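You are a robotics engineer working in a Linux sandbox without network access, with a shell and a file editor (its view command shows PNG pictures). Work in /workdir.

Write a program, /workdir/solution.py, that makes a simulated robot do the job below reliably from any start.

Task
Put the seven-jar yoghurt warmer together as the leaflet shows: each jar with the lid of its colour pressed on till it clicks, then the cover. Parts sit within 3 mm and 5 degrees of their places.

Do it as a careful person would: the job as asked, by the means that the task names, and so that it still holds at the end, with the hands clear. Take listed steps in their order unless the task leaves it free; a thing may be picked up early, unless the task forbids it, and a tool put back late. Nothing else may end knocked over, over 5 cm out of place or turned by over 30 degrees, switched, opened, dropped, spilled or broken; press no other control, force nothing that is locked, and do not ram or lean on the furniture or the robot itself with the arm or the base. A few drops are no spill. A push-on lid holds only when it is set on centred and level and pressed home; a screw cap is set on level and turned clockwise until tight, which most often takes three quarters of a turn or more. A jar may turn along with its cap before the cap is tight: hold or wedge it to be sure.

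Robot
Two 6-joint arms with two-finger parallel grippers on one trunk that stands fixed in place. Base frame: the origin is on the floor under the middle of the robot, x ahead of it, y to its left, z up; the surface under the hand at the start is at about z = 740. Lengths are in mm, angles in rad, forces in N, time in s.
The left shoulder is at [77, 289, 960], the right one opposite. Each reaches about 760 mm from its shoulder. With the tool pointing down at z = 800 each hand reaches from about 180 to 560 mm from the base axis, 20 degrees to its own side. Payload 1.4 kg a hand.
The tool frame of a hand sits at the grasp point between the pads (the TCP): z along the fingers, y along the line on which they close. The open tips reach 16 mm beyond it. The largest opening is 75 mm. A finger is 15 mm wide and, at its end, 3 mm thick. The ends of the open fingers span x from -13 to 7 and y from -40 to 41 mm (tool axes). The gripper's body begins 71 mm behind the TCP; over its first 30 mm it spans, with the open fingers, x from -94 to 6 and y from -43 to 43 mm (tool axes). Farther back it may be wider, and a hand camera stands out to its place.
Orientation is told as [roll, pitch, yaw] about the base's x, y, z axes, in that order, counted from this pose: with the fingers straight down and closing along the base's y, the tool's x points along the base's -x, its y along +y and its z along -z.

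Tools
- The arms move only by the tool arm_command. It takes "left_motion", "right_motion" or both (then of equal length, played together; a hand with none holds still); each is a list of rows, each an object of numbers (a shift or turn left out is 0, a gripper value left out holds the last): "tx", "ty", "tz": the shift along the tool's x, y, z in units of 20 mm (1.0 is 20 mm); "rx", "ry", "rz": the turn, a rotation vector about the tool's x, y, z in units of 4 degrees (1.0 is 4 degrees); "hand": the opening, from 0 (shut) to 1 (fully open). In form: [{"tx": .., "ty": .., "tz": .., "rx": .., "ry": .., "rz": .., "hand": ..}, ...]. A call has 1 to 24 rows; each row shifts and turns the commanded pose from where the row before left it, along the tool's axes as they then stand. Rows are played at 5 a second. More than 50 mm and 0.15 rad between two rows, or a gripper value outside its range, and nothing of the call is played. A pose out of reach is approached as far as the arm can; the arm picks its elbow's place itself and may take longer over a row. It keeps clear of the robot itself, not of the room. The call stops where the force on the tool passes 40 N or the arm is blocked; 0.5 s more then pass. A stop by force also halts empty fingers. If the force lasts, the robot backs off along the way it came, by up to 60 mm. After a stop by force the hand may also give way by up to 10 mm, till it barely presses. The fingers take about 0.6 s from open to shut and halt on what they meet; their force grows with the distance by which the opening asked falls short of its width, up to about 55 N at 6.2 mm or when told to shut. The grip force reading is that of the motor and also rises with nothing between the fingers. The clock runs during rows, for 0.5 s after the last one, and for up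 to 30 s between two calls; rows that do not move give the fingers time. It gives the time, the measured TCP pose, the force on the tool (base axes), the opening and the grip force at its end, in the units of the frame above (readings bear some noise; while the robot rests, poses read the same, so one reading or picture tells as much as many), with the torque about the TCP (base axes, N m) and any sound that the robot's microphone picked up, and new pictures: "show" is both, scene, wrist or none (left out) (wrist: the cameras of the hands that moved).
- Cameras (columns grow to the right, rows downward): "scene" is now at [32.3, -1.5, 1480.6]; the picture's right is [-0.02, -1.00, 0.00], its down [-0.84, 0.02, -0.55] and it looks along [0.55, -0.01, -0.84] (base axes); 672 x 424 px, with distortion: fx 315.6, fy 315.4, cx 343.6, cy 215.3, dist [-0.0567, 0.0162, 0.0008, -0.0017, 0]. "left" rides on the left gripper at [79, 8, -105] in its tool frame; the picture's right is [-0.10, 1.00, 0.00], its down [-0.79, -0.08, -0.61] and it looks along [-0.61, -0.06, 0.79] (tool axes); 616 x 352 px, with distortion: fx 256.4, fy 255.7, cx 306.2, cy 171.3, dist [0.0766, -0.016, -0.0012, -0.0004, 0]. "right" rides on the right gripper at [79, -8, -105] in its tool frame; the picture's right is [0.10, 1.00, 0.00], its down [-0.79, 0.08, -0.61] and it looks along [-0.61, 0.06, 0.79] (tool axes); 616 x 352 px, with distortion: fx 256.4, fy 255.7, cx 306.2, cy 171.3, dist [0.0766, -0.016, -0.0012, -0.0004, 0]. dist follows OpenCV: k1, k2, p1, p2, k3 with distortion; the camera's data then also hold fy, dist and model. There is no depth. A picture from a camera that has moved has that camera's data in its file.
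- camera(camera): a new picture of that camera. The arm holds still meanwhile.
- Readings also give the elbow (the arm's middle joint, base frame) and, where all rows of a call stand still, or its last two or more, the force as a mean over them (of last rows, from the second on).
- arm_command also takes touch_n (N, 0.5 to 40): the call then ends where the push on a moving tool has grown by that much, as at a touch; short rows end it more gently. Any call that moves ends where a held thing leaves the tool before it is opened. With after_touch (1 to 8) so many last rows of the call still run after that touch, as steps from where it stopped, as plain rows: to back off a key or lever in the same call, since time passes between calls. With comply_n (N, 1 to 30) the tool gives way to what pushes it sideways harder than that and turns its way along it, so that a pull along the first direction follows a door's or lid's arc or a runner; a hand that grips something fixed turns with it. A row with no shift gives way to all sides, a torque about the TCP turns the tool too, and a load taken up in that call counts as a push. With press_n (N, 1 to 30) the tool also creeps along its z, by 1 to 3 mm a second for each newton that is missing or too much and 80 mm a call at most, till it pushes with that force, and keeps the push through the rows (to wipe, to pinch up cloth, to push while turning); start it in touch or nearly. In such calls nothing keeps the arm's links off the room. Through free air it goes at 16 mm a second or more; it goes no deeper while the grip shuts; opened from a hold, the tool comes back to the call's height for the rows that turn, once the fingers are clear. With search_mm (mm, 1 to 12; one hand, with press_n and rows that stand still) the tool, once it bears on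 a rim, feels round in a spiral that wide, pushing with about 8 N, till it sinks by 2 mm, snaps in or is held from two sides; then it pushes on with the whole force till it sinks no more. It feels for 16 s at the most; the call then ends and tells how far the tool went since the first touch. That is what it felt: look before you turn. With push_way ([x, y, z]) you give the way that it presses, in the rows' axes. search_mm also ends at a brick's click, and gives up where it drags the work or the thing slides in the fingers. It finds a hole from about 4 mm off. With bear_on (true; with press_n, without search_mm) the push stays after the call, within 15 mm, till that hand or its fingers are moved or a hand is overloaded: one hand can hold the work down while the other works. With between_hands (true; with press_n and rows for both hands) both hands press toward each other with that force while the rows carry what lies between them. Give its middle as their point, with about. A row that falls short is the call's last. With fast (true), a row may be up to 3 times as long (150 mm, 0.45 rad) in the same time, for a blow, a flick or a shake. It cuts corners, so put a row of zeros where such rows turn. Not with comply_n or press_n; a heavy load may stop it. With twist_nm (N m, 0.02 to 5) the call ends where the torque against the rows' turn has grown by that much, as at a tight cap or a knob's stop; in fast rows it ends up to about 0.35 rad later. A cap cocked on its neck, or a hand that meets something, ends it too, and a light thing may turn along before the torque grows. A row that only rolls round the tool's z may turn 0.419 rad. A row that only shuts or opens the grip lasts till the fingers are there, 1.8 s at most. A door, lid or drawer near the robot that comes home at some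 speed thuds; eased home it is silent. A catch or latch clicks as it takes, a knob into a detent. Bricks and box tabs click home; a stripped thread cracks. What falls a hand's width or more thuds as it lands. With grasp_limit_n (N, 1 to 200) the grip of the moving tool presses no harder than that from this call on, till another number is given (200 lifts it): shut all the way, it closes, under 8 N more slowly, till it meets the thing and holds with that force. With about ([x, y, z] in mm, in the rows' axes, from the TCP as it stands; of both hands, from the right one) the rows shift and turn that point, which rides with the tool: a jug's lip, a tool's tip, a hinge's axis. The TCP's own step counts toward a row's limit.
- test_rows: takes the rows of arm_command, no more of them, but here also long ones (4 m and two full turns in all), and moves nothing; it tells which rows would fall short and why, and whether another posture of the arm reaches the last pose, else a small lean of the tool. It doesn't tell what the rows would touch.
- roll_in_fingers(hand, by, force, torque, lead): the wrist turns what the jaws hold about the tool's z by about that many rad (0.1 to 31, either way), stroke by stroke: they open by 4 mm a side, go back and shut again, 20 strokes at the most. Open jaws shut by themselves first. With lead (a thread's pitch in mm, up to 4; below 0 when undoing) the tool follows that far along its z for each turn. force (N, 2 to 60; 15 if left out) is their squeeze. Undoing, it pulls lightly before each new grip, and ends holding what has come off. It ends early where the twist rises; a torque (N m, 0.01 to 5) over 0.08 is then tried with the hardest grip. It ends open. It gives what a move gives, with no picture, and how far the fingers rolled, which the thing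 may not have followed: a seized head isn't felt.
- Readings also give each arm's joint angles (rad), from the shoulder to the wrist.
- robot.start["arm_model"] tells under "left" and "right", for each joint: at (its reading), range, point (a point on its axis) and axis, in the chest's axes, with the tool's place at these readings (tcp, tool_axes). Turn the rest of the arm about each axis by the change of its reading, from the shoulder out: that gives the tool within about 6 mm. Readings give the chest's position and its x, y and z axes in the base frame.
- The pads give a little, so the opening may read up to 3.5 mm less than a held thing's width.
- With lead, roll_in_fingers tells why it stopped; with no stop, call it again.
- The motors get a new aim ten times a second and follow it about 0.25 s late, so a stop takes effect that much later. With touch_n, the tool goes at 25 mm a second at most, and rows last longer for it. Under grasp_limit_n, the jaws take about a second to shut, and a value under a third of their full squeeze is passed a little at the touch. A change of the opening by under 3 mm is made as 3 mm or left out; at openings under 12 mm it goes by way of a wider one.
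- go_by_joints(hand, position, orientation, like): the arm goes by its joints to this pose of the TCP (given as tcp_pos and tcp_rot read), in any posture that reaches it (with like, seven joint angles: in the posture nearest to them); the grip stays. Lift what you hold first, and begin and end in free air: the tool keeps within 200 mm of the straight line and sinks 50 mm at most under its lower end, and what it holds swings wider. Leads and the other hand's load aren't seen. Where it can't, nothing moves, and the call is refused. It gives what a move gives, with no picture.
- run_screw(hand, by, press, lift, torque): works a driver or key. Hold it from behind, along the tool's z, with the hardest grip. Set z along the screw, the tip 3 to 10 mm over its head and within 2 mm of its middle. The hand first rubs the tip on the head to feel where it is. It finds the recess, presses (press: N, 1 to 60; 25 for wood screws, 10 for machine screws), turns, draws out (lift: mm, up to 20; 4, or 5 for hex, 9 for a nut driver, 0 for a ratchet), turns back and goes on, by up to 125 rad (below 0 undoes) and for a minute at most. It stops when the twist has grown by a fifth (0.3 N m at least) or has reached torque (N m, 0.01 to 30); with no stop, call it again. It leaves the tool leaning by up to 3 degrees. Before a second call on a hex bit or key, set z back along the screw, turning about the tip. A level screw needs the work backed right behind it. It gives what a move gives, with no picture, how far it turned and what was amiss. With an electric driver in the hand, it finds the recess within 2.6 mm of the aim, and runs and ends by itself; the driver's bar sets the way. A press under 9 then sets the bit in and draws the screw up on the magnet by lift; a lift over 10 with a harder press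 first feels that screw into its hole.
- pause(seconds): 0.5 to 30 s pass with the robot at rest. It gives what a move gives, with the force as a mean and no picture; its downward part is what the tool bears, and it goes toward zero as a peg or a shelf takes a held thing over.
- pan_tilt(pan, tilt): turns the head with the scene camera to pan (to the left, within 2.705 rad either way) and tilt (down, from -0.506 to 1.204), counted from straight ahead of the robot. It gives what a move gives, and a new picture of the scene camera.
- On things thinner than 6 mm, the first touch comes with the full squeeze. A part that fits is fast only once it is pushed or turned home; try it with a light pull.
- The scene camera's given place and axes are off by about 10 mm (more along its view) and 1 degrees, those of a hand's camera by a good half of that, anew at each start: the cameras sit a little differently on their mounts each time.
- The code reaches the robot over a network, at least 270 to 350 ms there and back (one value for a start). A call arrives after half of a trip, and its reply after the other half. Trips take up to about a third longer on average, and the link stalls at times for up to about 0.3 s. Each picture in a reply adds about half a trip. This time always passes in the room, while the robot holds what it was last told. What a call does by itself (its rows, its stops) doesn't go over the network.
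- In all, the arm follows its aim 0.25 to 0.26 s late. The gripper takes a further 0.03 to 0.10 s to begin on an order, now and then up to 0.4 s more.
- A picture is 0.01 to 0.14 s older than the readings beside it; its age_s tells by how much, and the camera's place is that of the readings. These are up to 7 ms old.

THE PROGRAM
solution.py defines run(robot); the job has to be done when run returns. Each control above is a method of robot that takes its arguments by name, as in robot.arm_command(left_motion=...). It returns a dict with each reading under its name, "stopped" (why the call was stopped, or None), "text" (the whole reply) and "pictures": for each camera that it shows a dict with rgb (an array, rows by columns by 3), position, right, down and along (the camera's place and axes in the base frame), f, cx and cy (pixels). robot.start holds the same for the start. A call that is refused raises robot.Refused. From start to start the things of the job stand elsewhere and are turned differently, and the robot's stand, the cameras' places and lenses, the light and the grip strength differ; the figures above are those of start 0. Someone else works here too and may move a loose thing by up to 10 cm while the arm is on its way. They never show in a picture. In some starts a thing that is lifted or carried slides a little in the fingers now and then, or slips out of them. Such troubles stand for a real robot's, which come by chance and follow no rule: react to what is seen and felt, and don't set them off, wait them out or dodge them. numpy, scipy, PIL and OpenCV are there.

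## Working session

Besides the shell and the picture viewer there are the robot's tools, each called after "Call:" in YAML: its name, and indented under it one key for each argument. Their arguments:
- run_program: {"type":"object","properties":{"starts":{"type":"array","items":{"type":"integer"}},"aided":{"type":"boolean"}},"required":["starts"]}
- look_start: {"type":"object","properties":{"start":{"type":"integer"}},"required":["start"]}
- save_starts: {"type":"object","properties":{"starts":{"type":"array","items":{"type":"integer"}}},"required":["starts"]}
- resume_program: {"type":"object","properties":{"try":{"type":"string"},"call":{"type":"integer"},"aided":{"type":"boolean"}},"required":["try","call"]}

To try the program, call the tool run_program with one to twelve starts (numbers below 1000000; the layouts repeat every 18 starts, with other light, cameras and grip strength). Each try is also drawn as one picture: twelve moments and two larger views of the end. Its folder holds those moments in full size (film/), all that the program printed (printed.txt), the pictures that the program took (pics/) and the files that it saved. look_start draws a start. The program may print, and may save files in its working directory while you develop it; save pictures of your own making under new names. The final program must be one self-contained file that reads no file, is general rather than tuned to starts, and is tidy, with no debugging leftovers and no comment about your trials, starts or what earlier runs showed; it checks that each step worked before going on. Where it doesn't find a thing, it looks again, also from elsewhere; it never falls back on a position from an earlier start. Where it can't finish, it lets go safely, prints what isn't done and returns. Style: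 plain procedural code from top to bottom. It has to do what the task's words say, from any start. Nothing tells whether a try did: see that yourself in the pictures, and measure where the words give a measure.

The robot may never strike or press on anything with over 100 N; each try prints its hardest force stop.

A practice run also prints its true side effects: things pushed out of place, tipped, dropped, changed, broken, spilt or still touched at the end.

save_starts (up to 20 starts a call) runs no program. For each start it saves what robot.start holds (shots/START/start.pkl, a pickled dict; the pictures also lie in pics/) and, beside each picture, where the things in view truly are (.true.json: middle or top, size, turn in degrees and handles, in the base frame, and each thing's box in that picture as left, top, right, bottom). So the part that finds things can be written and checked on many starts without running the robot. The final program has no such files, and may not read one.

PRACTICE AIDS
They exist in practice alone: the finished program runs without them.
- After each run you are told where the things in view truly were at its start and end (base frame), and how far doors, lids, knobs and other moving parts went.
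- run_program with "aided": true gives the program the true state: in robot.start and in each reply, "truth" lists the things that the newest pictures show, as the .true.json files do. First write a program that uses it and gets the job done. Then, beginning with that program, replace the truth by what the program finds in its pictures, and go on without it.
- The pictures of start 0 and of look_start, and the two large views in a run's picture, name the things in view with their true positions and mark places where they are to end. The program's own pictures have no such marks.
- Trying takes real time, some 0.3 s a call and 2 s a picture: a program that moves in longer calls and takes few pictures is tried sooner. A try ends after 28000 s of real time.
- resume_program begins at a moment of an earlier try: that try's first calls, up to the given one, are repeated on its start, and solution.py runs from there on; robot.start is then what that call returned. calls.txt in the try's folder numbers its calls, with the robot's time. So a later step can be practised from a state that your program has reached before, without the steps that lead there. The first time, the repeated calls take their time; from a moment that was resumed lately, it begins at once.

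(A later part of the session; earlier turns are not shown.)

View /workdir/tmp/a.png

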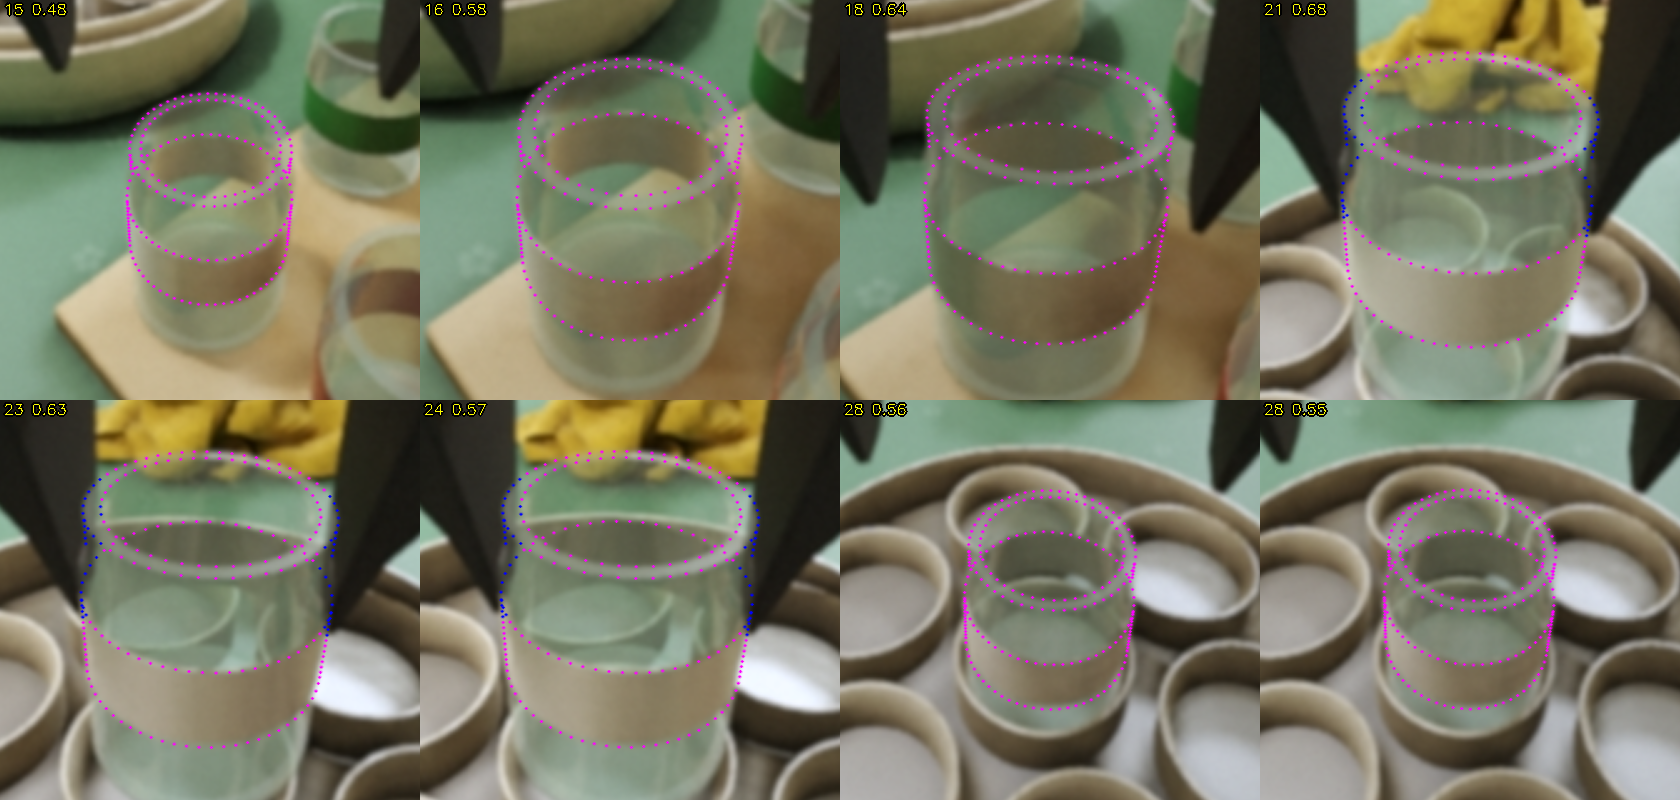

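```bash
cd /workdir && wc -l src/*.py solution.py && cat src/c_job.py
```

```text
   422 src/a_vision.py
   226 src/b_arm.py
   576 src/c_job.py
  1224 solution.py
  2448 total


# ---------------------------------------------------------------- finding things

TABLE_MIDDLE, TABLE_HALF = np.array([455.0, -30.0, BOARD_Z]), (225, 615)
RELAY_SPOT, RIGHTING_SPOT = (320.0, 70.0, TABLE_Z), (275.0, -190.0, TABLE_Z)
# kind, colour, the outline and tint that give it away from afar, least score; the plainest to see come first
SIGNS = [(COVER, 'blue', KNOB, 'blue', 0.5), (LIDS, 'red', LID, 'red', 0.35), (LIDS, 'green', LID, 'green', 0.3),
         (LIDS, 'white', LID, 'bright', 0.3), (JARS, 'red', JAR, 'red', 0.12), (JARS, 'green', JAR, 'green', 0.07),
         (JARS, 'white', GLASS, 'white', 0.14)]


def withdraw(site):
    """Takes the empty hands out of the head's view."""
    for arm in site.arms:
        if not arm.held and apart(tip_pose(arm)[:3, 3], arm.rest[:3, 3]) > 30:
            travel(arm, arm.rest)


def head_view(site):
    withdraw(site)
    picture = site.robot.camera(camera='scene')['pictures']['scene']
    return view_of(picture, shifted(given_pose(picture), site.head_shift), site.balance)


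def hand_views(site):
    """Looks down on the table from each hand, stretch by stretch."""
    for arm in site.arms[::-1]:
        for turn in np.radians([-35, 0, 35]):
            yield travel(arm, hand_pose(arm.shoulder + 330 * heading(turn), turn, 10), opening=FULL_OPENING, look=True)
        withdraw(site)


def standing_warmer(site):
    return SimpleNamespace(kind=WARMER, at=site.warmer[:3, 3])


def survey(site, view):
    """The parts that the view shows outside the warmer, at most as many of each as are still to be put in."""
    things = [standing_warmer(site)]
    for kind, colour, outline, tint, least in SIGNS:
        count = sum(step.kind is kind and step.colour == colour for step in site.steps)
        if not count:
            continue
        spots, scores = scan(view, outline, tint, TABLE_MIDDLE, TABLE_HALF, 5)
        peaks = (scores == maximum_filter(scores, 9)) & (scores > least)
        found = [(score * fit(view, kind.outline, colour, frame(at), [4, 4, 1, 0, 0, 0])[1], at)
                 for score, at in zip(scores[peaks], spots[peaks]) if is_vacant(at, kind, things)]
        if kind is JARS and (len(found) < count or site.misses):
            found += [(merit, place(pose, BAND_MIDDLE * UP) - JARS.radius * UP)
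                      for merit, support, pose in find_fallen(view, colour, TABLE_MIDDLE, TABLE_HALF) if support > 0.4]
        limit = len(things) + count
        for _, at in sorted(found, key=lambda candidate: -candidate[0]):
            if len(things) < limit and is_vacant(at, kind, things) and all(apart(at, miss) > 20 for miss in site.misses):
                things.append(SimpleNamespace(kind=kind, colour=colour, at=at))
    return things[1:]


def seek(site, step, view):
    """Finds the nearest part for the step, from the hands if the head's view shows none; notes what else stands about."""
    things = []
    for view in itertools.chain([view], hand_views(site)):
        seen = survey(site, view)
        matches = [thing for thing in seen if thing.kind is step.kind and thing.colour == step.colour]
        things += [thing for thing in seen if is_vacant(thing.at, thing.kind, things)]
        if matches:
            withdraw(site)
            thing = min(matches, key=lambda match: apart(match.at, site.right.shoulder))
            site.around = [other for other in things if apart(other.at, thing.at) > 25] + [standing_warmer(site)]
            return thing
    site.misses = []
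    raise Trouble(f'{named(step)} is not seen')


def is_vacant(at, kind, things):
    return all(apart(at, thing.at) > kind.radius + thing.kind.radius - 14 for thing in things)


def free_spot(site, view, kind, wish):
    """A spot of bare table near the wished one, with room for a thing and the fingers."""
    cell = 4
    spots = np.stack(np.meshgrid(np.arange(150, 640, cell), np.arange(-500, 400, cell), [TABLE_Z], indexing='ij'), -1)[:, :, 0]
    rgb = sample(view.rgb, project(view, spots)) + 5
    tint = rgb / rgb.sum(-1, keepdims=True)
    bare = np.linalg.norm(tint - np.median(tint[apart(spots, RELAY_SPOT) < 130], axis=0), axis=-1) < 0.055
    room = cell * distance_transform_edt(np.pad(median_filter(bare, 3), 1))[1:-1, 1:-1]
    room = np.minimum(room, apart(spots, site.warmer[:3, 3]) - WARMER.radius - 15)
    merit = np.minimum(room, kind.radius + 45) - 0.25 * apart(spots, wish)
    return spots.reshape(-1, 3)[merit.argmax()]


# ---------------------------------------------------------------- planning the hand's pose

BODY = np.array([[5, 45, -87], [-95, 45, -87], [95, 25, -108], [95, 0, -108]])
STAND_X, STAND_Z = 165.0, 895.0


def hand_points(pose, opening):
    """The corners of the fingers, the gripper's body and its camera."""
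    half = np.vstack([FINGER - [0, (FULL_OPENING - opening) / 2, 0], BODY])
    return place(pose, np.vstack([half, half * [1, -1, 1]]))


def clearance(pose, opening, things):
    """The least gap between the hand and the things, the table or the robot's stand."""
    points = hand_points(pose, opening)
    gaps = [np.maximum(points[:, 0] - STAND_X, points[:, 2] - STAND_Z), place(pose, BODY)[:, 2] - BOARD_Z]
    for thing in things:
        level, height = apart(points, thing.at), points[:, 2] - thing.at[2]
        gaps.append(np.max([level - thing.kind.radius, height - thing.kind.shoulder], 0))
    return np.concatenate(gaps).min()


def passing_height(arm, pose, things, margin):
    """How high the finger ends have to be, near this pose, for the hand and its load to pass over the things."""
    kind = arm.held.kind
    ring = kind.radius * heading(np.linspace(0, 2 * np.pi, 24))
    load = place(pose @ arm.hold, np.vstack([ring, ring / 2, ring + kind.shoulder * UP]))
    points = np.vstack([hand_points(pose, kind.width), load])
    tops = [np.where(apart(points, thing.at) < thing.kind.radius + margin, thing.at[2] + thing.kind.height, BOARD_Z)
            for thing in things]
    return pose[2, 3] + (np.max(tops, 0) - points[:, 2]).max() + 18


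def best_yaw(arm, kind, at, tilt, things):
    """The merit (below 0 if there is no good one) and yaw of the best pose for holding a thing that stands there."""
    options = []
    for turn in range(-60, 61, 5):
        yaw = outward(arm, at) + np.radians(turn)
        pose = hand_pose(at + kind.grip * UP, yaw, tilt)
        if stretch(arm, shifted(pose, 45 * UP)) < STRETCH_LIMIT - 5:
            options.append((min(clearance(pose, kind.width + 13, things), 12) - abs(turn) / 20, yaw))
    return max(options, default=(-99, 0.0))


def best_tilt(arm, thing, others, target, target_others):
    """The tilt of the hand that serves both for taking a thing and for putting it at the target, or None."""
    merit, tilt = max((min(best_yaw(arm, thing.kind, thing.at, tilt, others)[0],
                           best_yaw(arm, thing.kind, target, tilt, target_others)[0]) - (tilt - 20) / 8, tilt)
                      for tilt in range(20, 45, 2))
    return tilt if merit > -7 else None


def upright_grasp(kind, yaw, tilt):
    return lambda pose: frame(pose[:3, 3], np.cross(UP, pose[:3, 2])) @ hand_pose(kind.grip * UP, yaw, tilt)


def side_grasp(way, roll, tilt):
    """The hand across a lying jar, heading toward its mouth (way 1) or its foot (-1), and rolled about its axis."""
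    def grasp(pose):
        yaw = bearing(way * pose[:3, 2])
        across = frame(turn=np.radians(roll) * heading(yaw)) @ hand_pose((FALLEN.grip - FALLEN.radius) * UP, yaw, tilt)
        return shifted(across, place(pose, BAND_MIDDLE * UP))
    return grasp


def best_side_grasp(arm, pose, things):
    """The way, roll and tilt for taking a lying jar."""
    options = []
    for way, roll, tilt in itertools.product((1, -1), range(-30, 31, 6), range(0, 41, 8)):
        hand = side_grasp(way, roll, tilt)(pose)
        facing = way * pose[:3, 2] @ heading(outward(arm, pose[:3, 3]))
        if facing > -0.2 and stretch(arm, shifted(hand, 50 * UP)) < STRETCH_LIMIT - 10:
            options.append((min(clearance(hand, 66, things), 10) - abs(roll) / 8 - abs(tilt - 16) / 8, way, roll, tilt))
    if not options:
        raise Trouble('a fallen jar is out of reach')
    return max(options)[1:]


def carrying(arm, target, yaw):
    """The pose of the finger ends that brings the held thing to the target pose."""
    pose = hand_pose((0, 0, 0), yaw, arm.tilt)
    pose = frame(turn=np.cross((pose @ arm.hold)[:3, 2], target[:3, 2])) @ pose
    return shifted(pose, target[:3, 3] - (pose @ arm.hold)[:3, 3])


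# ---------------------------------------------------------------- taking and setting down

def sight(site, arm, thing, yaw, tilt):
    """Looks at a thing from close by and returns its pose; a jar may turn out to be lying, a lid to be leaning."""
    lookout = hand_pose(thing.at + (max(thing.kind.height, 90) + 28) * UP - 50 * heading(yaw), yaw, tilt)
    view = travel(arm, lookout, opening=thing.kind.width + 16, look=True)
    pose = identify(view, thing, frame(thing.at - 3 * UP), [12, 12, 7, 0, 0, 0])
    if pose is None and thing.kind is JARS:
        pose = sight_fallen(view, thing)
    elif pose is None:
        pose = identify(view, thing, frame(thing.at + 4 * UP), [12, 12, 9, 9, 9, 0])
    if pose is None:
        site.misses.append(thing.at)
        raise Trouble(f'{named(thing)} is not where it was seen')
    return pose


def sight_fallen(view, jar):
    found = find_fallen(view, jar.colour, jar.at, (50, 50))
    return found[0][2] if found and found[0][1] > 0.5 else None


def pick(arm, thing, pose, grasp, tilt):
    """Homes in on a thing seen at the pose and grips it; grasp gives the hand's pose for the thing's."""
    kind, across = thing.kind, grasp(pose)[:3, 1]
    above = shifted(grasp(pose), (kind.height - kind.grip + 12) * (UP - across[2] * across))
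    over = within_reach(arm, shifted(above, 0.7 * UP * max(tip_pose(arm)[2, 3] - above[2, 3], 0)))
    pose = follow(move(arm, over, above, look=True), thing, pose, 9)
    if lower(arm, grasp(pose)) > 5:
        raise Trouble(f'something is in the way of the fingers at {named(thing)}')
    pose = follow(move(arm, look=True), thing, pose, 5)
    settle(arm, grasp(pose), 1.6)
    arm.held, arm.tilt, arm.hold = thing, tilt, np.linalg.inv(tip_pose(arm)) @ pose
    grip(arm, 0)
    if abs(gap(arm) - kind.width) > 4:
        let_go(arm)
        raise Trouble(f'the fingers have not closed squarely on {named(thing)}')


def follow(view, thing, pose, tolerance):
    """The thing's pose in a closer view."""
    closer = locate(view, thing, pose, [3, 3, 3, 1, 1, 2 * (thing.kind is FALLEN)])
    if closer is None or np.linalg.norm((closer - pose)[:3, 3]) > tolerance:
        raise Trouble(f'{named(thing)} has moved')
    return closer


def see_held(arm, view):
    """Measures how the held thing sits in the fingers and masks it out of the view. Tells whether it was seen."""
    thing, tip = arm.held, tip_pose(arm)
    for spread in ([3, 3, 3, 2, 2, 0], [7, 7, 8, 7, 7, 0]):
        pose = locate(view, thing, tip @ arm.hold, spread)
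        if pose is not None:
            arm.hold = np.linalg.inv(tip) @ pose
            radius, foot, top = (thing.kind.radius, 0, 50) if thing.kind is JARS else thing.kind.opaque
            ring = radius * heading(np.linspace(0, 2 * np.pi, 40))
            hide(view, place(pose, np.vstack([ring + foot * UP, ring + top * UP])), 2)
            return True
    return False


def let_go(arm):
    """Opens a little and rises off the thing."""
    kind, arm.held = arm.held.kind, None
    grip(arm, kind.width + 9)
    move(arm, within_reach(arm, shifted(tip_pose(arm), (kind.height - kind.grip + 20) * UP)), step=20)


def carry(arm, goal, things):
    """Takes the held thing to the goal, no higher than the things on the way call for. Returns the view from there."""
    start = tip_pose(arm)
    way = way_between(start, goal)
    shares = np.linspace(0, 1, int(max(np.linalg.norm(way[:3]) / 26, np.linalg.norm(way[3:]) / 0.085)) + 2)
    poses, gone = [nudged(start, way * share) for share in shares], shares * apart(way[:3], 0)
    heights = [passing_height(arm, pose, things, min(4 + far / 3, 20)) for pose, far in zip(poses, gone)]
    heights = np.max(heights - np.maximum(abs(gone - gone[:, None]) - 26, 0), 1)
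    poses = [within_reach(arm, shifted(pose, UP * (height - pose[2, 3]))) for pose, height in zip(poses, heights)]
    return move(arm, *poses, within_reach(arm, goal), look=True)


def set_down(site, arm, at):
    """Puts the held thing on the table: standing, or lying crosswise if the hand holds it on its side."""
    axis = (hand_pose(at, np.pi / 2, arm.tilt) @ arm.hold)[:3, 2]
    if axis[2] > 0.7:
        target, yaw = frame(at), best_yaw(arm, arm.held.kind, at, arm.tilt, site.around)[1]
    else:
        target, yaw = shifted(lying(np.sign(axis[1]) * np.pi / 2), at), np.pi / 2
    see_held(arm, carry(arm, carrying(arm, shifted(target, 30 * UP), yaw), site.around))
    lower(arm, carrying(arm, shifted(target, -12 * UP), yaw))
    let_go(arm)


def take_fallen(site, arm, colour, pose, spot):
    """Lays a fallen jar on the spot and takes it again with the hand leaning back, so that it can be turned upright."""
    jar = SimpleNamespace(kind=FALLEN, colour=colour, at=spot)
    way, roll, tilt = best_side_grasp(arm, pose, site.around)
    pick(arm, jar, pose, side_grasp(way, roll, tilt), tilt)
    set_down(site, arm, jar.at)
    travel(arm, hand_pose(jar.at + 140 * UP, 0, 0))
    pose = sight_fallen(move(arm, hand_pose(jar.at + 100 * UP, way * np.pi / 2, -38), opening=FULL_OPENING, look=True), jar)
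    if pose is None or way * pose[1, 2] < 0.8:
        raise Trouble(f'{named(jar)} has rolled away')
    pick(arm, jar, pose, side_grasp(1, 0, -38), 90 - 38)


def fetch(site, step):
    """Gets the step's thing into the right hand, by way of the table's middle where it is out of reach or lying."""
    target, view = place(site.warmer, step.at), head_view(site)
    thing, spot = seek(site, step, view), free_spot(site, view, step.kind, RELAY_SPOT)
    for _ in range(2):
        arm, tilt = site.right, best_tilt(site.right, thing, site.around, target, contents_in_base(site, target))
        direct = tilt is not None
        if not direct:
            arm = min(site.arms, key=lambda arm: apart(thing.at, arm.shoulder))
            tilt = best_tilt(arm, thing, site.around, spot, site.around)
        if tilt is None:
            break
        yaw = best_yaw(arm, thing.kind, thing.at, tilt, site.around)[1]
        pose = sight(site, arm, thing, yaw, tilt)
        if lean(pose) > 45:
            take_fallen(site, arm, thing.colour, pose, free_spot(site, view, FALLEN, RIGHTING_SPOT))
        else:
            pick(arm, thing, pose, upright_grasp(thing.kind, yaw, tilt), tilt)
            if direct:
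                return
        set_down(site, arm, spot)
        thing.at = spot
        withdraw(site)
    site.misses.append(thing.at)
    raise Trouble(f'{named(step)} is out of reach')


# ---------------------------------------------------------------- assembling

LID_SEAT, COVER_SEAT = 59.0, 48.0


def leaflet_steps():
    """White in the middle, then red and green by turns with green at the label; jars, lids, cover."""
    def step(kind, colour, at, jar=None):
        return SimpleNamespace(kind=kind, colour=colour, at=at, jar=jar, tried=False)

    wells = [('white', 0), ('red', 2), ('red', 4), ('red', 6), ('green', 1), ('green', 3), ('green', 5)]
    jars = [step(JARS, colour, well_centres()[k] + WELL_FLOOR * UP) for colour, k in wells]
    lids = [step(LIDS, jar.colour, jar.at + LID_SEAT * UP, jar) for jar in jars]
    return jars + lids + [step(COVER, 'blue', COVER_SEAT * UP)]


def contents_in_base(site, but_near):
    things = [SimpleNamespace(kind=thing.kind, at=place(site.warmer, thing.at)) for thing in site.contents]
    return [thing for thing in things if apart(thing.at, but_near) > 20]


def see_warmer(site, view, spread):
    """Updates the warmer's pose from a view of the right hand."""
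    pose, support = fit(view, filled_warmer(site.contents), None, site.warmer, [spread] * 3 + [0.8] * 3)
    if support < 0.3:
        raise Trouble('the warmer is not where it was seen')
    site.warmer = pose


def see_seated(site, view, thing, spread, least, search=True):
    """The pose in the warmer's axes of a thing that is expected at its place there, or None if its support is less."""
    around = [other for other in site.contents if other is not thing] + [thing]
    outline = in_sight(thing.kind.outline, 0, [SimpleNamespace(kind=o.kind, at=o.at - thing.at) for o in around])
    pose, support = fit(view, outline, thing.colour, site.warmer @ frame(thing.at), spread, search)
    return np.linalg.inv(site.warmer) @ pose if support > least else None


def see_open_jar(site, view, step, least):
    """The pose of the jar that the step's lid belongs on; None if it does not show, or the step has no such jar."""
    return step.jar and see_seated(site, view, step.jar, [1.5, 1.5, 0.5, 0, 0, 0], least, search=False)


def see_both(site, view, spread):
    """Measures the held thing and the warmer in one view."""
    arm = site.right
    if not see_held(arm, view) or lean(hand_pose((0, 0, 0), 0, arm.tilt) @ arm.hold) > 8:
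        raise Trouble(f'{named(arm.held)} has shifted in the fingers')
    see_warmer(site, view, spread)


def held_pose(arm, axes):
    return np.linalg.inv(axes) @ tip_pose(arm) @ arm.hold


def sits_right(step, pose):
    if pose is None:
        return False
    return apart(pose[:3, 3], step.at) < 3.5 and abs(pose[2, 3] - step.at[2]) < 3.5 and lean(pose) < 4.5


def align(site, step, yaw, rise, tolerance, aside=0):
    """Holds the thing over its place, and corrects by sight until it is centred. Returns the pose to come down to."""
    arm, offset = site.right, aside * heading(yaw + np.pi / 2)
    target = shifted(site.warmer @ frame(step.at), offset)
    for _ in range(6):
        view = move(arm, carrying(arm, target @ frame(rise * UP), yaw), step=20, look=True)
        see_both(site, view, 2)
        jar = see_open_jar(site, view, step, 0.3)
        if jar is not None:
            step.at[:2] = jar[:2, 3]
        target = shifted(site.warmer @ frame(step.at), offset)
        if apart(held_pose(arm, target)[:3, 3], 0) < tolerance:
            break
    return target


def hook_on(arm, target, yaw):
    """Dips the lid's near edge over the jar's neck, slides it ahead and levels it. Tells whether it has gone down."""
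    def lid_at(ahead, rise, dip):
        step = np.r_[ahead * heading(yaw) + rise * UP, np.radians(dip) * heading(yaw - np.pi / 2)]
        return carrying(arm, nudged(target, step), yaw)

    for path in ([(-2.5, 13, 6), (-2.5, 8, 6)], [(2, 6.5, 6), (1, 3.5, 5)], [(0, 0.5, 0)]):
        if command(arm, rows_to(arm, [lid_at(*point) for point in path], 5)) or push(arm) > 8.5:
            break
    return held_pose(arm, target)[2, 3] < 3


def bear_down(arm, pose, limit):
    """Pushes down at the pose, harder and harder, until a lid clicks or the push has reached the limit; eases off."""
    played = []
    for _ in range(12):
        rise = tip_pose(arm)[2, 3] - pose[2, 3]
        if arm.clicked or push(arm) > limit or rise < -12:
            break
        rows = rows_to(arm, [shifted(pose, (rise - 4) * UP)], 6)
        if command(arm, rows):
            return
        played += rows
    if played:
        command(arm, [{key: -sum(row[key] for row in played) / 4 for key in played[0]} for _ in range(4)])


def put_lid_on(site, step, yaw):
    """Sets the held lid on its jar and presses it; one that catches on the rim is lifted and tried a little aside."""
    arm = site.right
    for aside in (0, 0, 1.3, -1.3):
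        target = align(site, step, yaw, 14, 1.2, aside)
        if hook_on(arm, target, yaw) and not arm.clicked:
            see_both(site, move(arm, look=True), 2)
            if sits_right(step, held_pose(arm, site.warmer)):
                return bear_down(arm, carrying(arm, site.warmer @ frame(step.at), yaw), 27)
        if arm.clicked:
            return None
        move(arm, shifted(tip_pose(arm), 16 * UP), step=10)
    raise Trouble(f'{named(step)} does not go over its jar')


def put_in(site, step):
    """Carries the held thing to its place in the warmer and lets go of it there."""
    arm = site.right
    target = site.warmer @ frame(step.at)
    yaw = best_yaw(arm, step.kind, target[:3, 3], arm.tilt, contents_in_base(site, target[:3, 3]))[1]
    over = step.at * [1, 1, 0] + (WARMER.height + 18) * UP
    short_of_it = carrying(arm, frame(place(site.warmer, over) - 35 * heading(yaw)), yaw)
    see_both(site, carry(arm, short_of_it, site.around), 5)
    step.tried = True
    move(arm, within_reach(arm, carrying(arm, site.warmer @ frame(over), yaw)))
    if step.kind is LIDS:
        put_lid_on(site, step, yaw)
    else:
        target = align(site, step, yaw, 27 if step.kind is JARS else 16, 1.2)
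        if lower(arm, carrying(arm, target @ frame(-2 * UP), yaw)) > 7:
            raise Trouble(f'{named(step)} does not go down into its place')
    let_go(arm)


def inspect(site, step):
    """Looks at the step's place. Returns the pose of its thing in the warmer's axes, or None if it is not there."""
    arm = site.right
    at = place(site.warmer, step.at)
    yaw = outward(arm, at)
    lookout = hand_pose(at * [1, 1, 0] + (CLEAR_Z + step.kind.grip / 2) * UP - 30 * heading(yaw), yaw, 22)
    view = travel(arm, lookout, opening=FULL_OPENING, look=True)
    see_warmer(site, view, 3)
    if see_open_jar(site, view, step, 0.53) is not None:
        return None
    pose = see_seated(site, view, step, [2, 2, 3, 2, 2, 0], 0.38 if step.kind is JARS else 0.52)
    if sits_right(step, pose):
        level = see_seated(site, view, step, [2, 2, 0.2, 0, 0, 0], 0.38)
        return level if sits_right(step, level) else pose
    askew = identify(view, step, site.warmer @ frame(step.at + 8 * UP), [10, 10, 8, 8, 8, 0])
    return pose if askew is None else np.linalg.inv(site.warmer) @ askew


def press_home(site, pose):
    """Presses the middle of a lid that lies on its jar with the shut fingers."""
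    arm = site.right
    top = place(site.warmer @ pose, LIDS.height * UP)
    for tilt in range(15, 42, 2):
        touch = hand_pose(top, outward(arm, top), tilt) @ frame(-FINGER[2] * [1, 0, 0])
        if stretch(arm, shifted(touch, 30 * UP)) < STRETCH_LIMIT - 5:
            break
    move(arm, shifted(touch, 25 * UP), opening=0)
    settle(arm, shifted(touch, 6 * UP), 1.5)
    bear_down(arm, touch, 31)
    move(arm, shifted(touch, 30 * UP), step=20)


def is_home(site, step, pose):
    """Tells whether the thing seen at this pose sits right; a lid must have clicked, and is pressed if it has not."""
    if step.kind is not LIDS:
        return sits_right(step, pose)
    if sits_right(step, pose) and not site.right.clicked:
        press_home(site, pose)
    return site.right.clicked


def carry_out(site, step):
    """Brings the step's thing to its place, going on from wherever an earlier attempt has left it."""
    arm, target = site.right, place(site.warmer, step.at)
    for _ in range(4):
        pose = inspect(site, step) if step.tried and not arm.clicked else None
        if is_home(site, step, pose):
            step.at[:2] = step.at[:2] if pose is None else pose[:2, 3]
            return
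        if pose is None:
            step.tried = False
            fetch(site, step)
        else:
            thing = SimpleNamespace(kind=step.kind, colour=step.colour, at=place(site.warmer, pose[:3, 3]))
            yaw = best_yaw(arm, step.kind, thing.at, 22, contents_in_base(site, target))[1]
            move(arm, opening=step.kind.width + 12)
            pick(arm, thing, site.warmer @ pose, upright_grasp(step.kind, yaw, 22), 22)
        put_in(site, step)
    raise Trouble(f'{named(step)} does not sit right')


# ---------------------------------------------------------------- the job

def find_labelled_warmer(site, view):
    """The warmer's pose as the head sees it, with its x axis toward the label."""
    pose, support = find_warmer(view, np.array([480.0, 0.0, TABLE_Z]), (170, 330))
    if not site.contents:
        gains = colour_balance(view, pose)
        site.balance, view.rgb = site.balance * gains, view.rgb * gains
    yaw = label_yaw(view, pose)
    if support < 0.3 or yaw is None:
        raise Trouble('the warmer is not seen')
    return frame(pose[:3, 3], yaw * UP)


def set_up(site):
    """Finds the warmer, and uses it to bring the cameras and both arms into agreement."""
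    seen = find_labelled_warmer(site, head_view(site))
    for arm in site.arms:
        warmer = calibrate_arm(arm, shifted(seen, (TABLE_Z - seen[2, 3]) * UP))
        withdraw(site)
    if np.abs(find_labelled_warmer(site, head_view(site)) - seen).max() > 4:
        raise Trouble('the warmer has moved')
    site.warmer, site.head_shift = warmer, (warmer - seen)[:3, 3]


def put_down_all(site):
    for arm in site.arms:
        if arm.held:
            site.steps[0].tried = False
            set_down(site, arm, free_spot(site, head_view(site), arm.held.kind, RELAY_SPOT))


def recover(site):
    """Frees the hands and looks whether the warmer is still in its place."""
    put_down_all(site)
    view = head_view(site)
    seen, support = fit(view, filled_warmer(site.contents), None, site.warmer, [3, 3, 3, 1, 1, 1])
    if support > 0.4 and apart(seen[:3, 3], site.warmer[:3, 3]) < 8:
        return
    seen = find_labelled_warmer(site, view)
    ray = (seen - view.pose)[:3, 3]
    seen = shifted(seen, ray * (TABLE_Z - seen[2, 3]) / ray[2])
    change = way_between(site.warmer, seen)
    if apart(change, 0) > 8 or abs(change[5]) > 0.05:
        site.warmer = seen


def run(robot):
    left, right = make_arm(robot, 'left'), make_arm(robot, 'right')
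    site = SimpleNamespace(robot=robot, arms=(left, right), right=right, warmer=None, steps=leaflet_steps(),
                           contents=[], around=[], misses=[], head_shift=np.zeros(3), balance=1.0)
    failures = 0
    while site.steps and failures < 7:
        try:
            if site.warmer is None:
                set_up(site)
            elif failures:
                recover(site)
            carry_out(site, site.steps[0])
            site.contents.append(site.steps.pop(0))
            failures, site.misses, right.clicked = 0, [], False
        except (Trouble, robot.Refused) as trouble:
            print(f'Setback: {trouble}.')
            failures += 1
    for tidy_up in (put_down_all, put_down_all, withdraw):
        try:
            tidy_up(site)
        except (Trouble, robot.Refused) as trouble:
            print(f'Setback: {trouble}.')
    print('Not in place: ' + ', '.join(map(named, site.steps)) + '.' if site.steps else 'The warmer is put together.')
```

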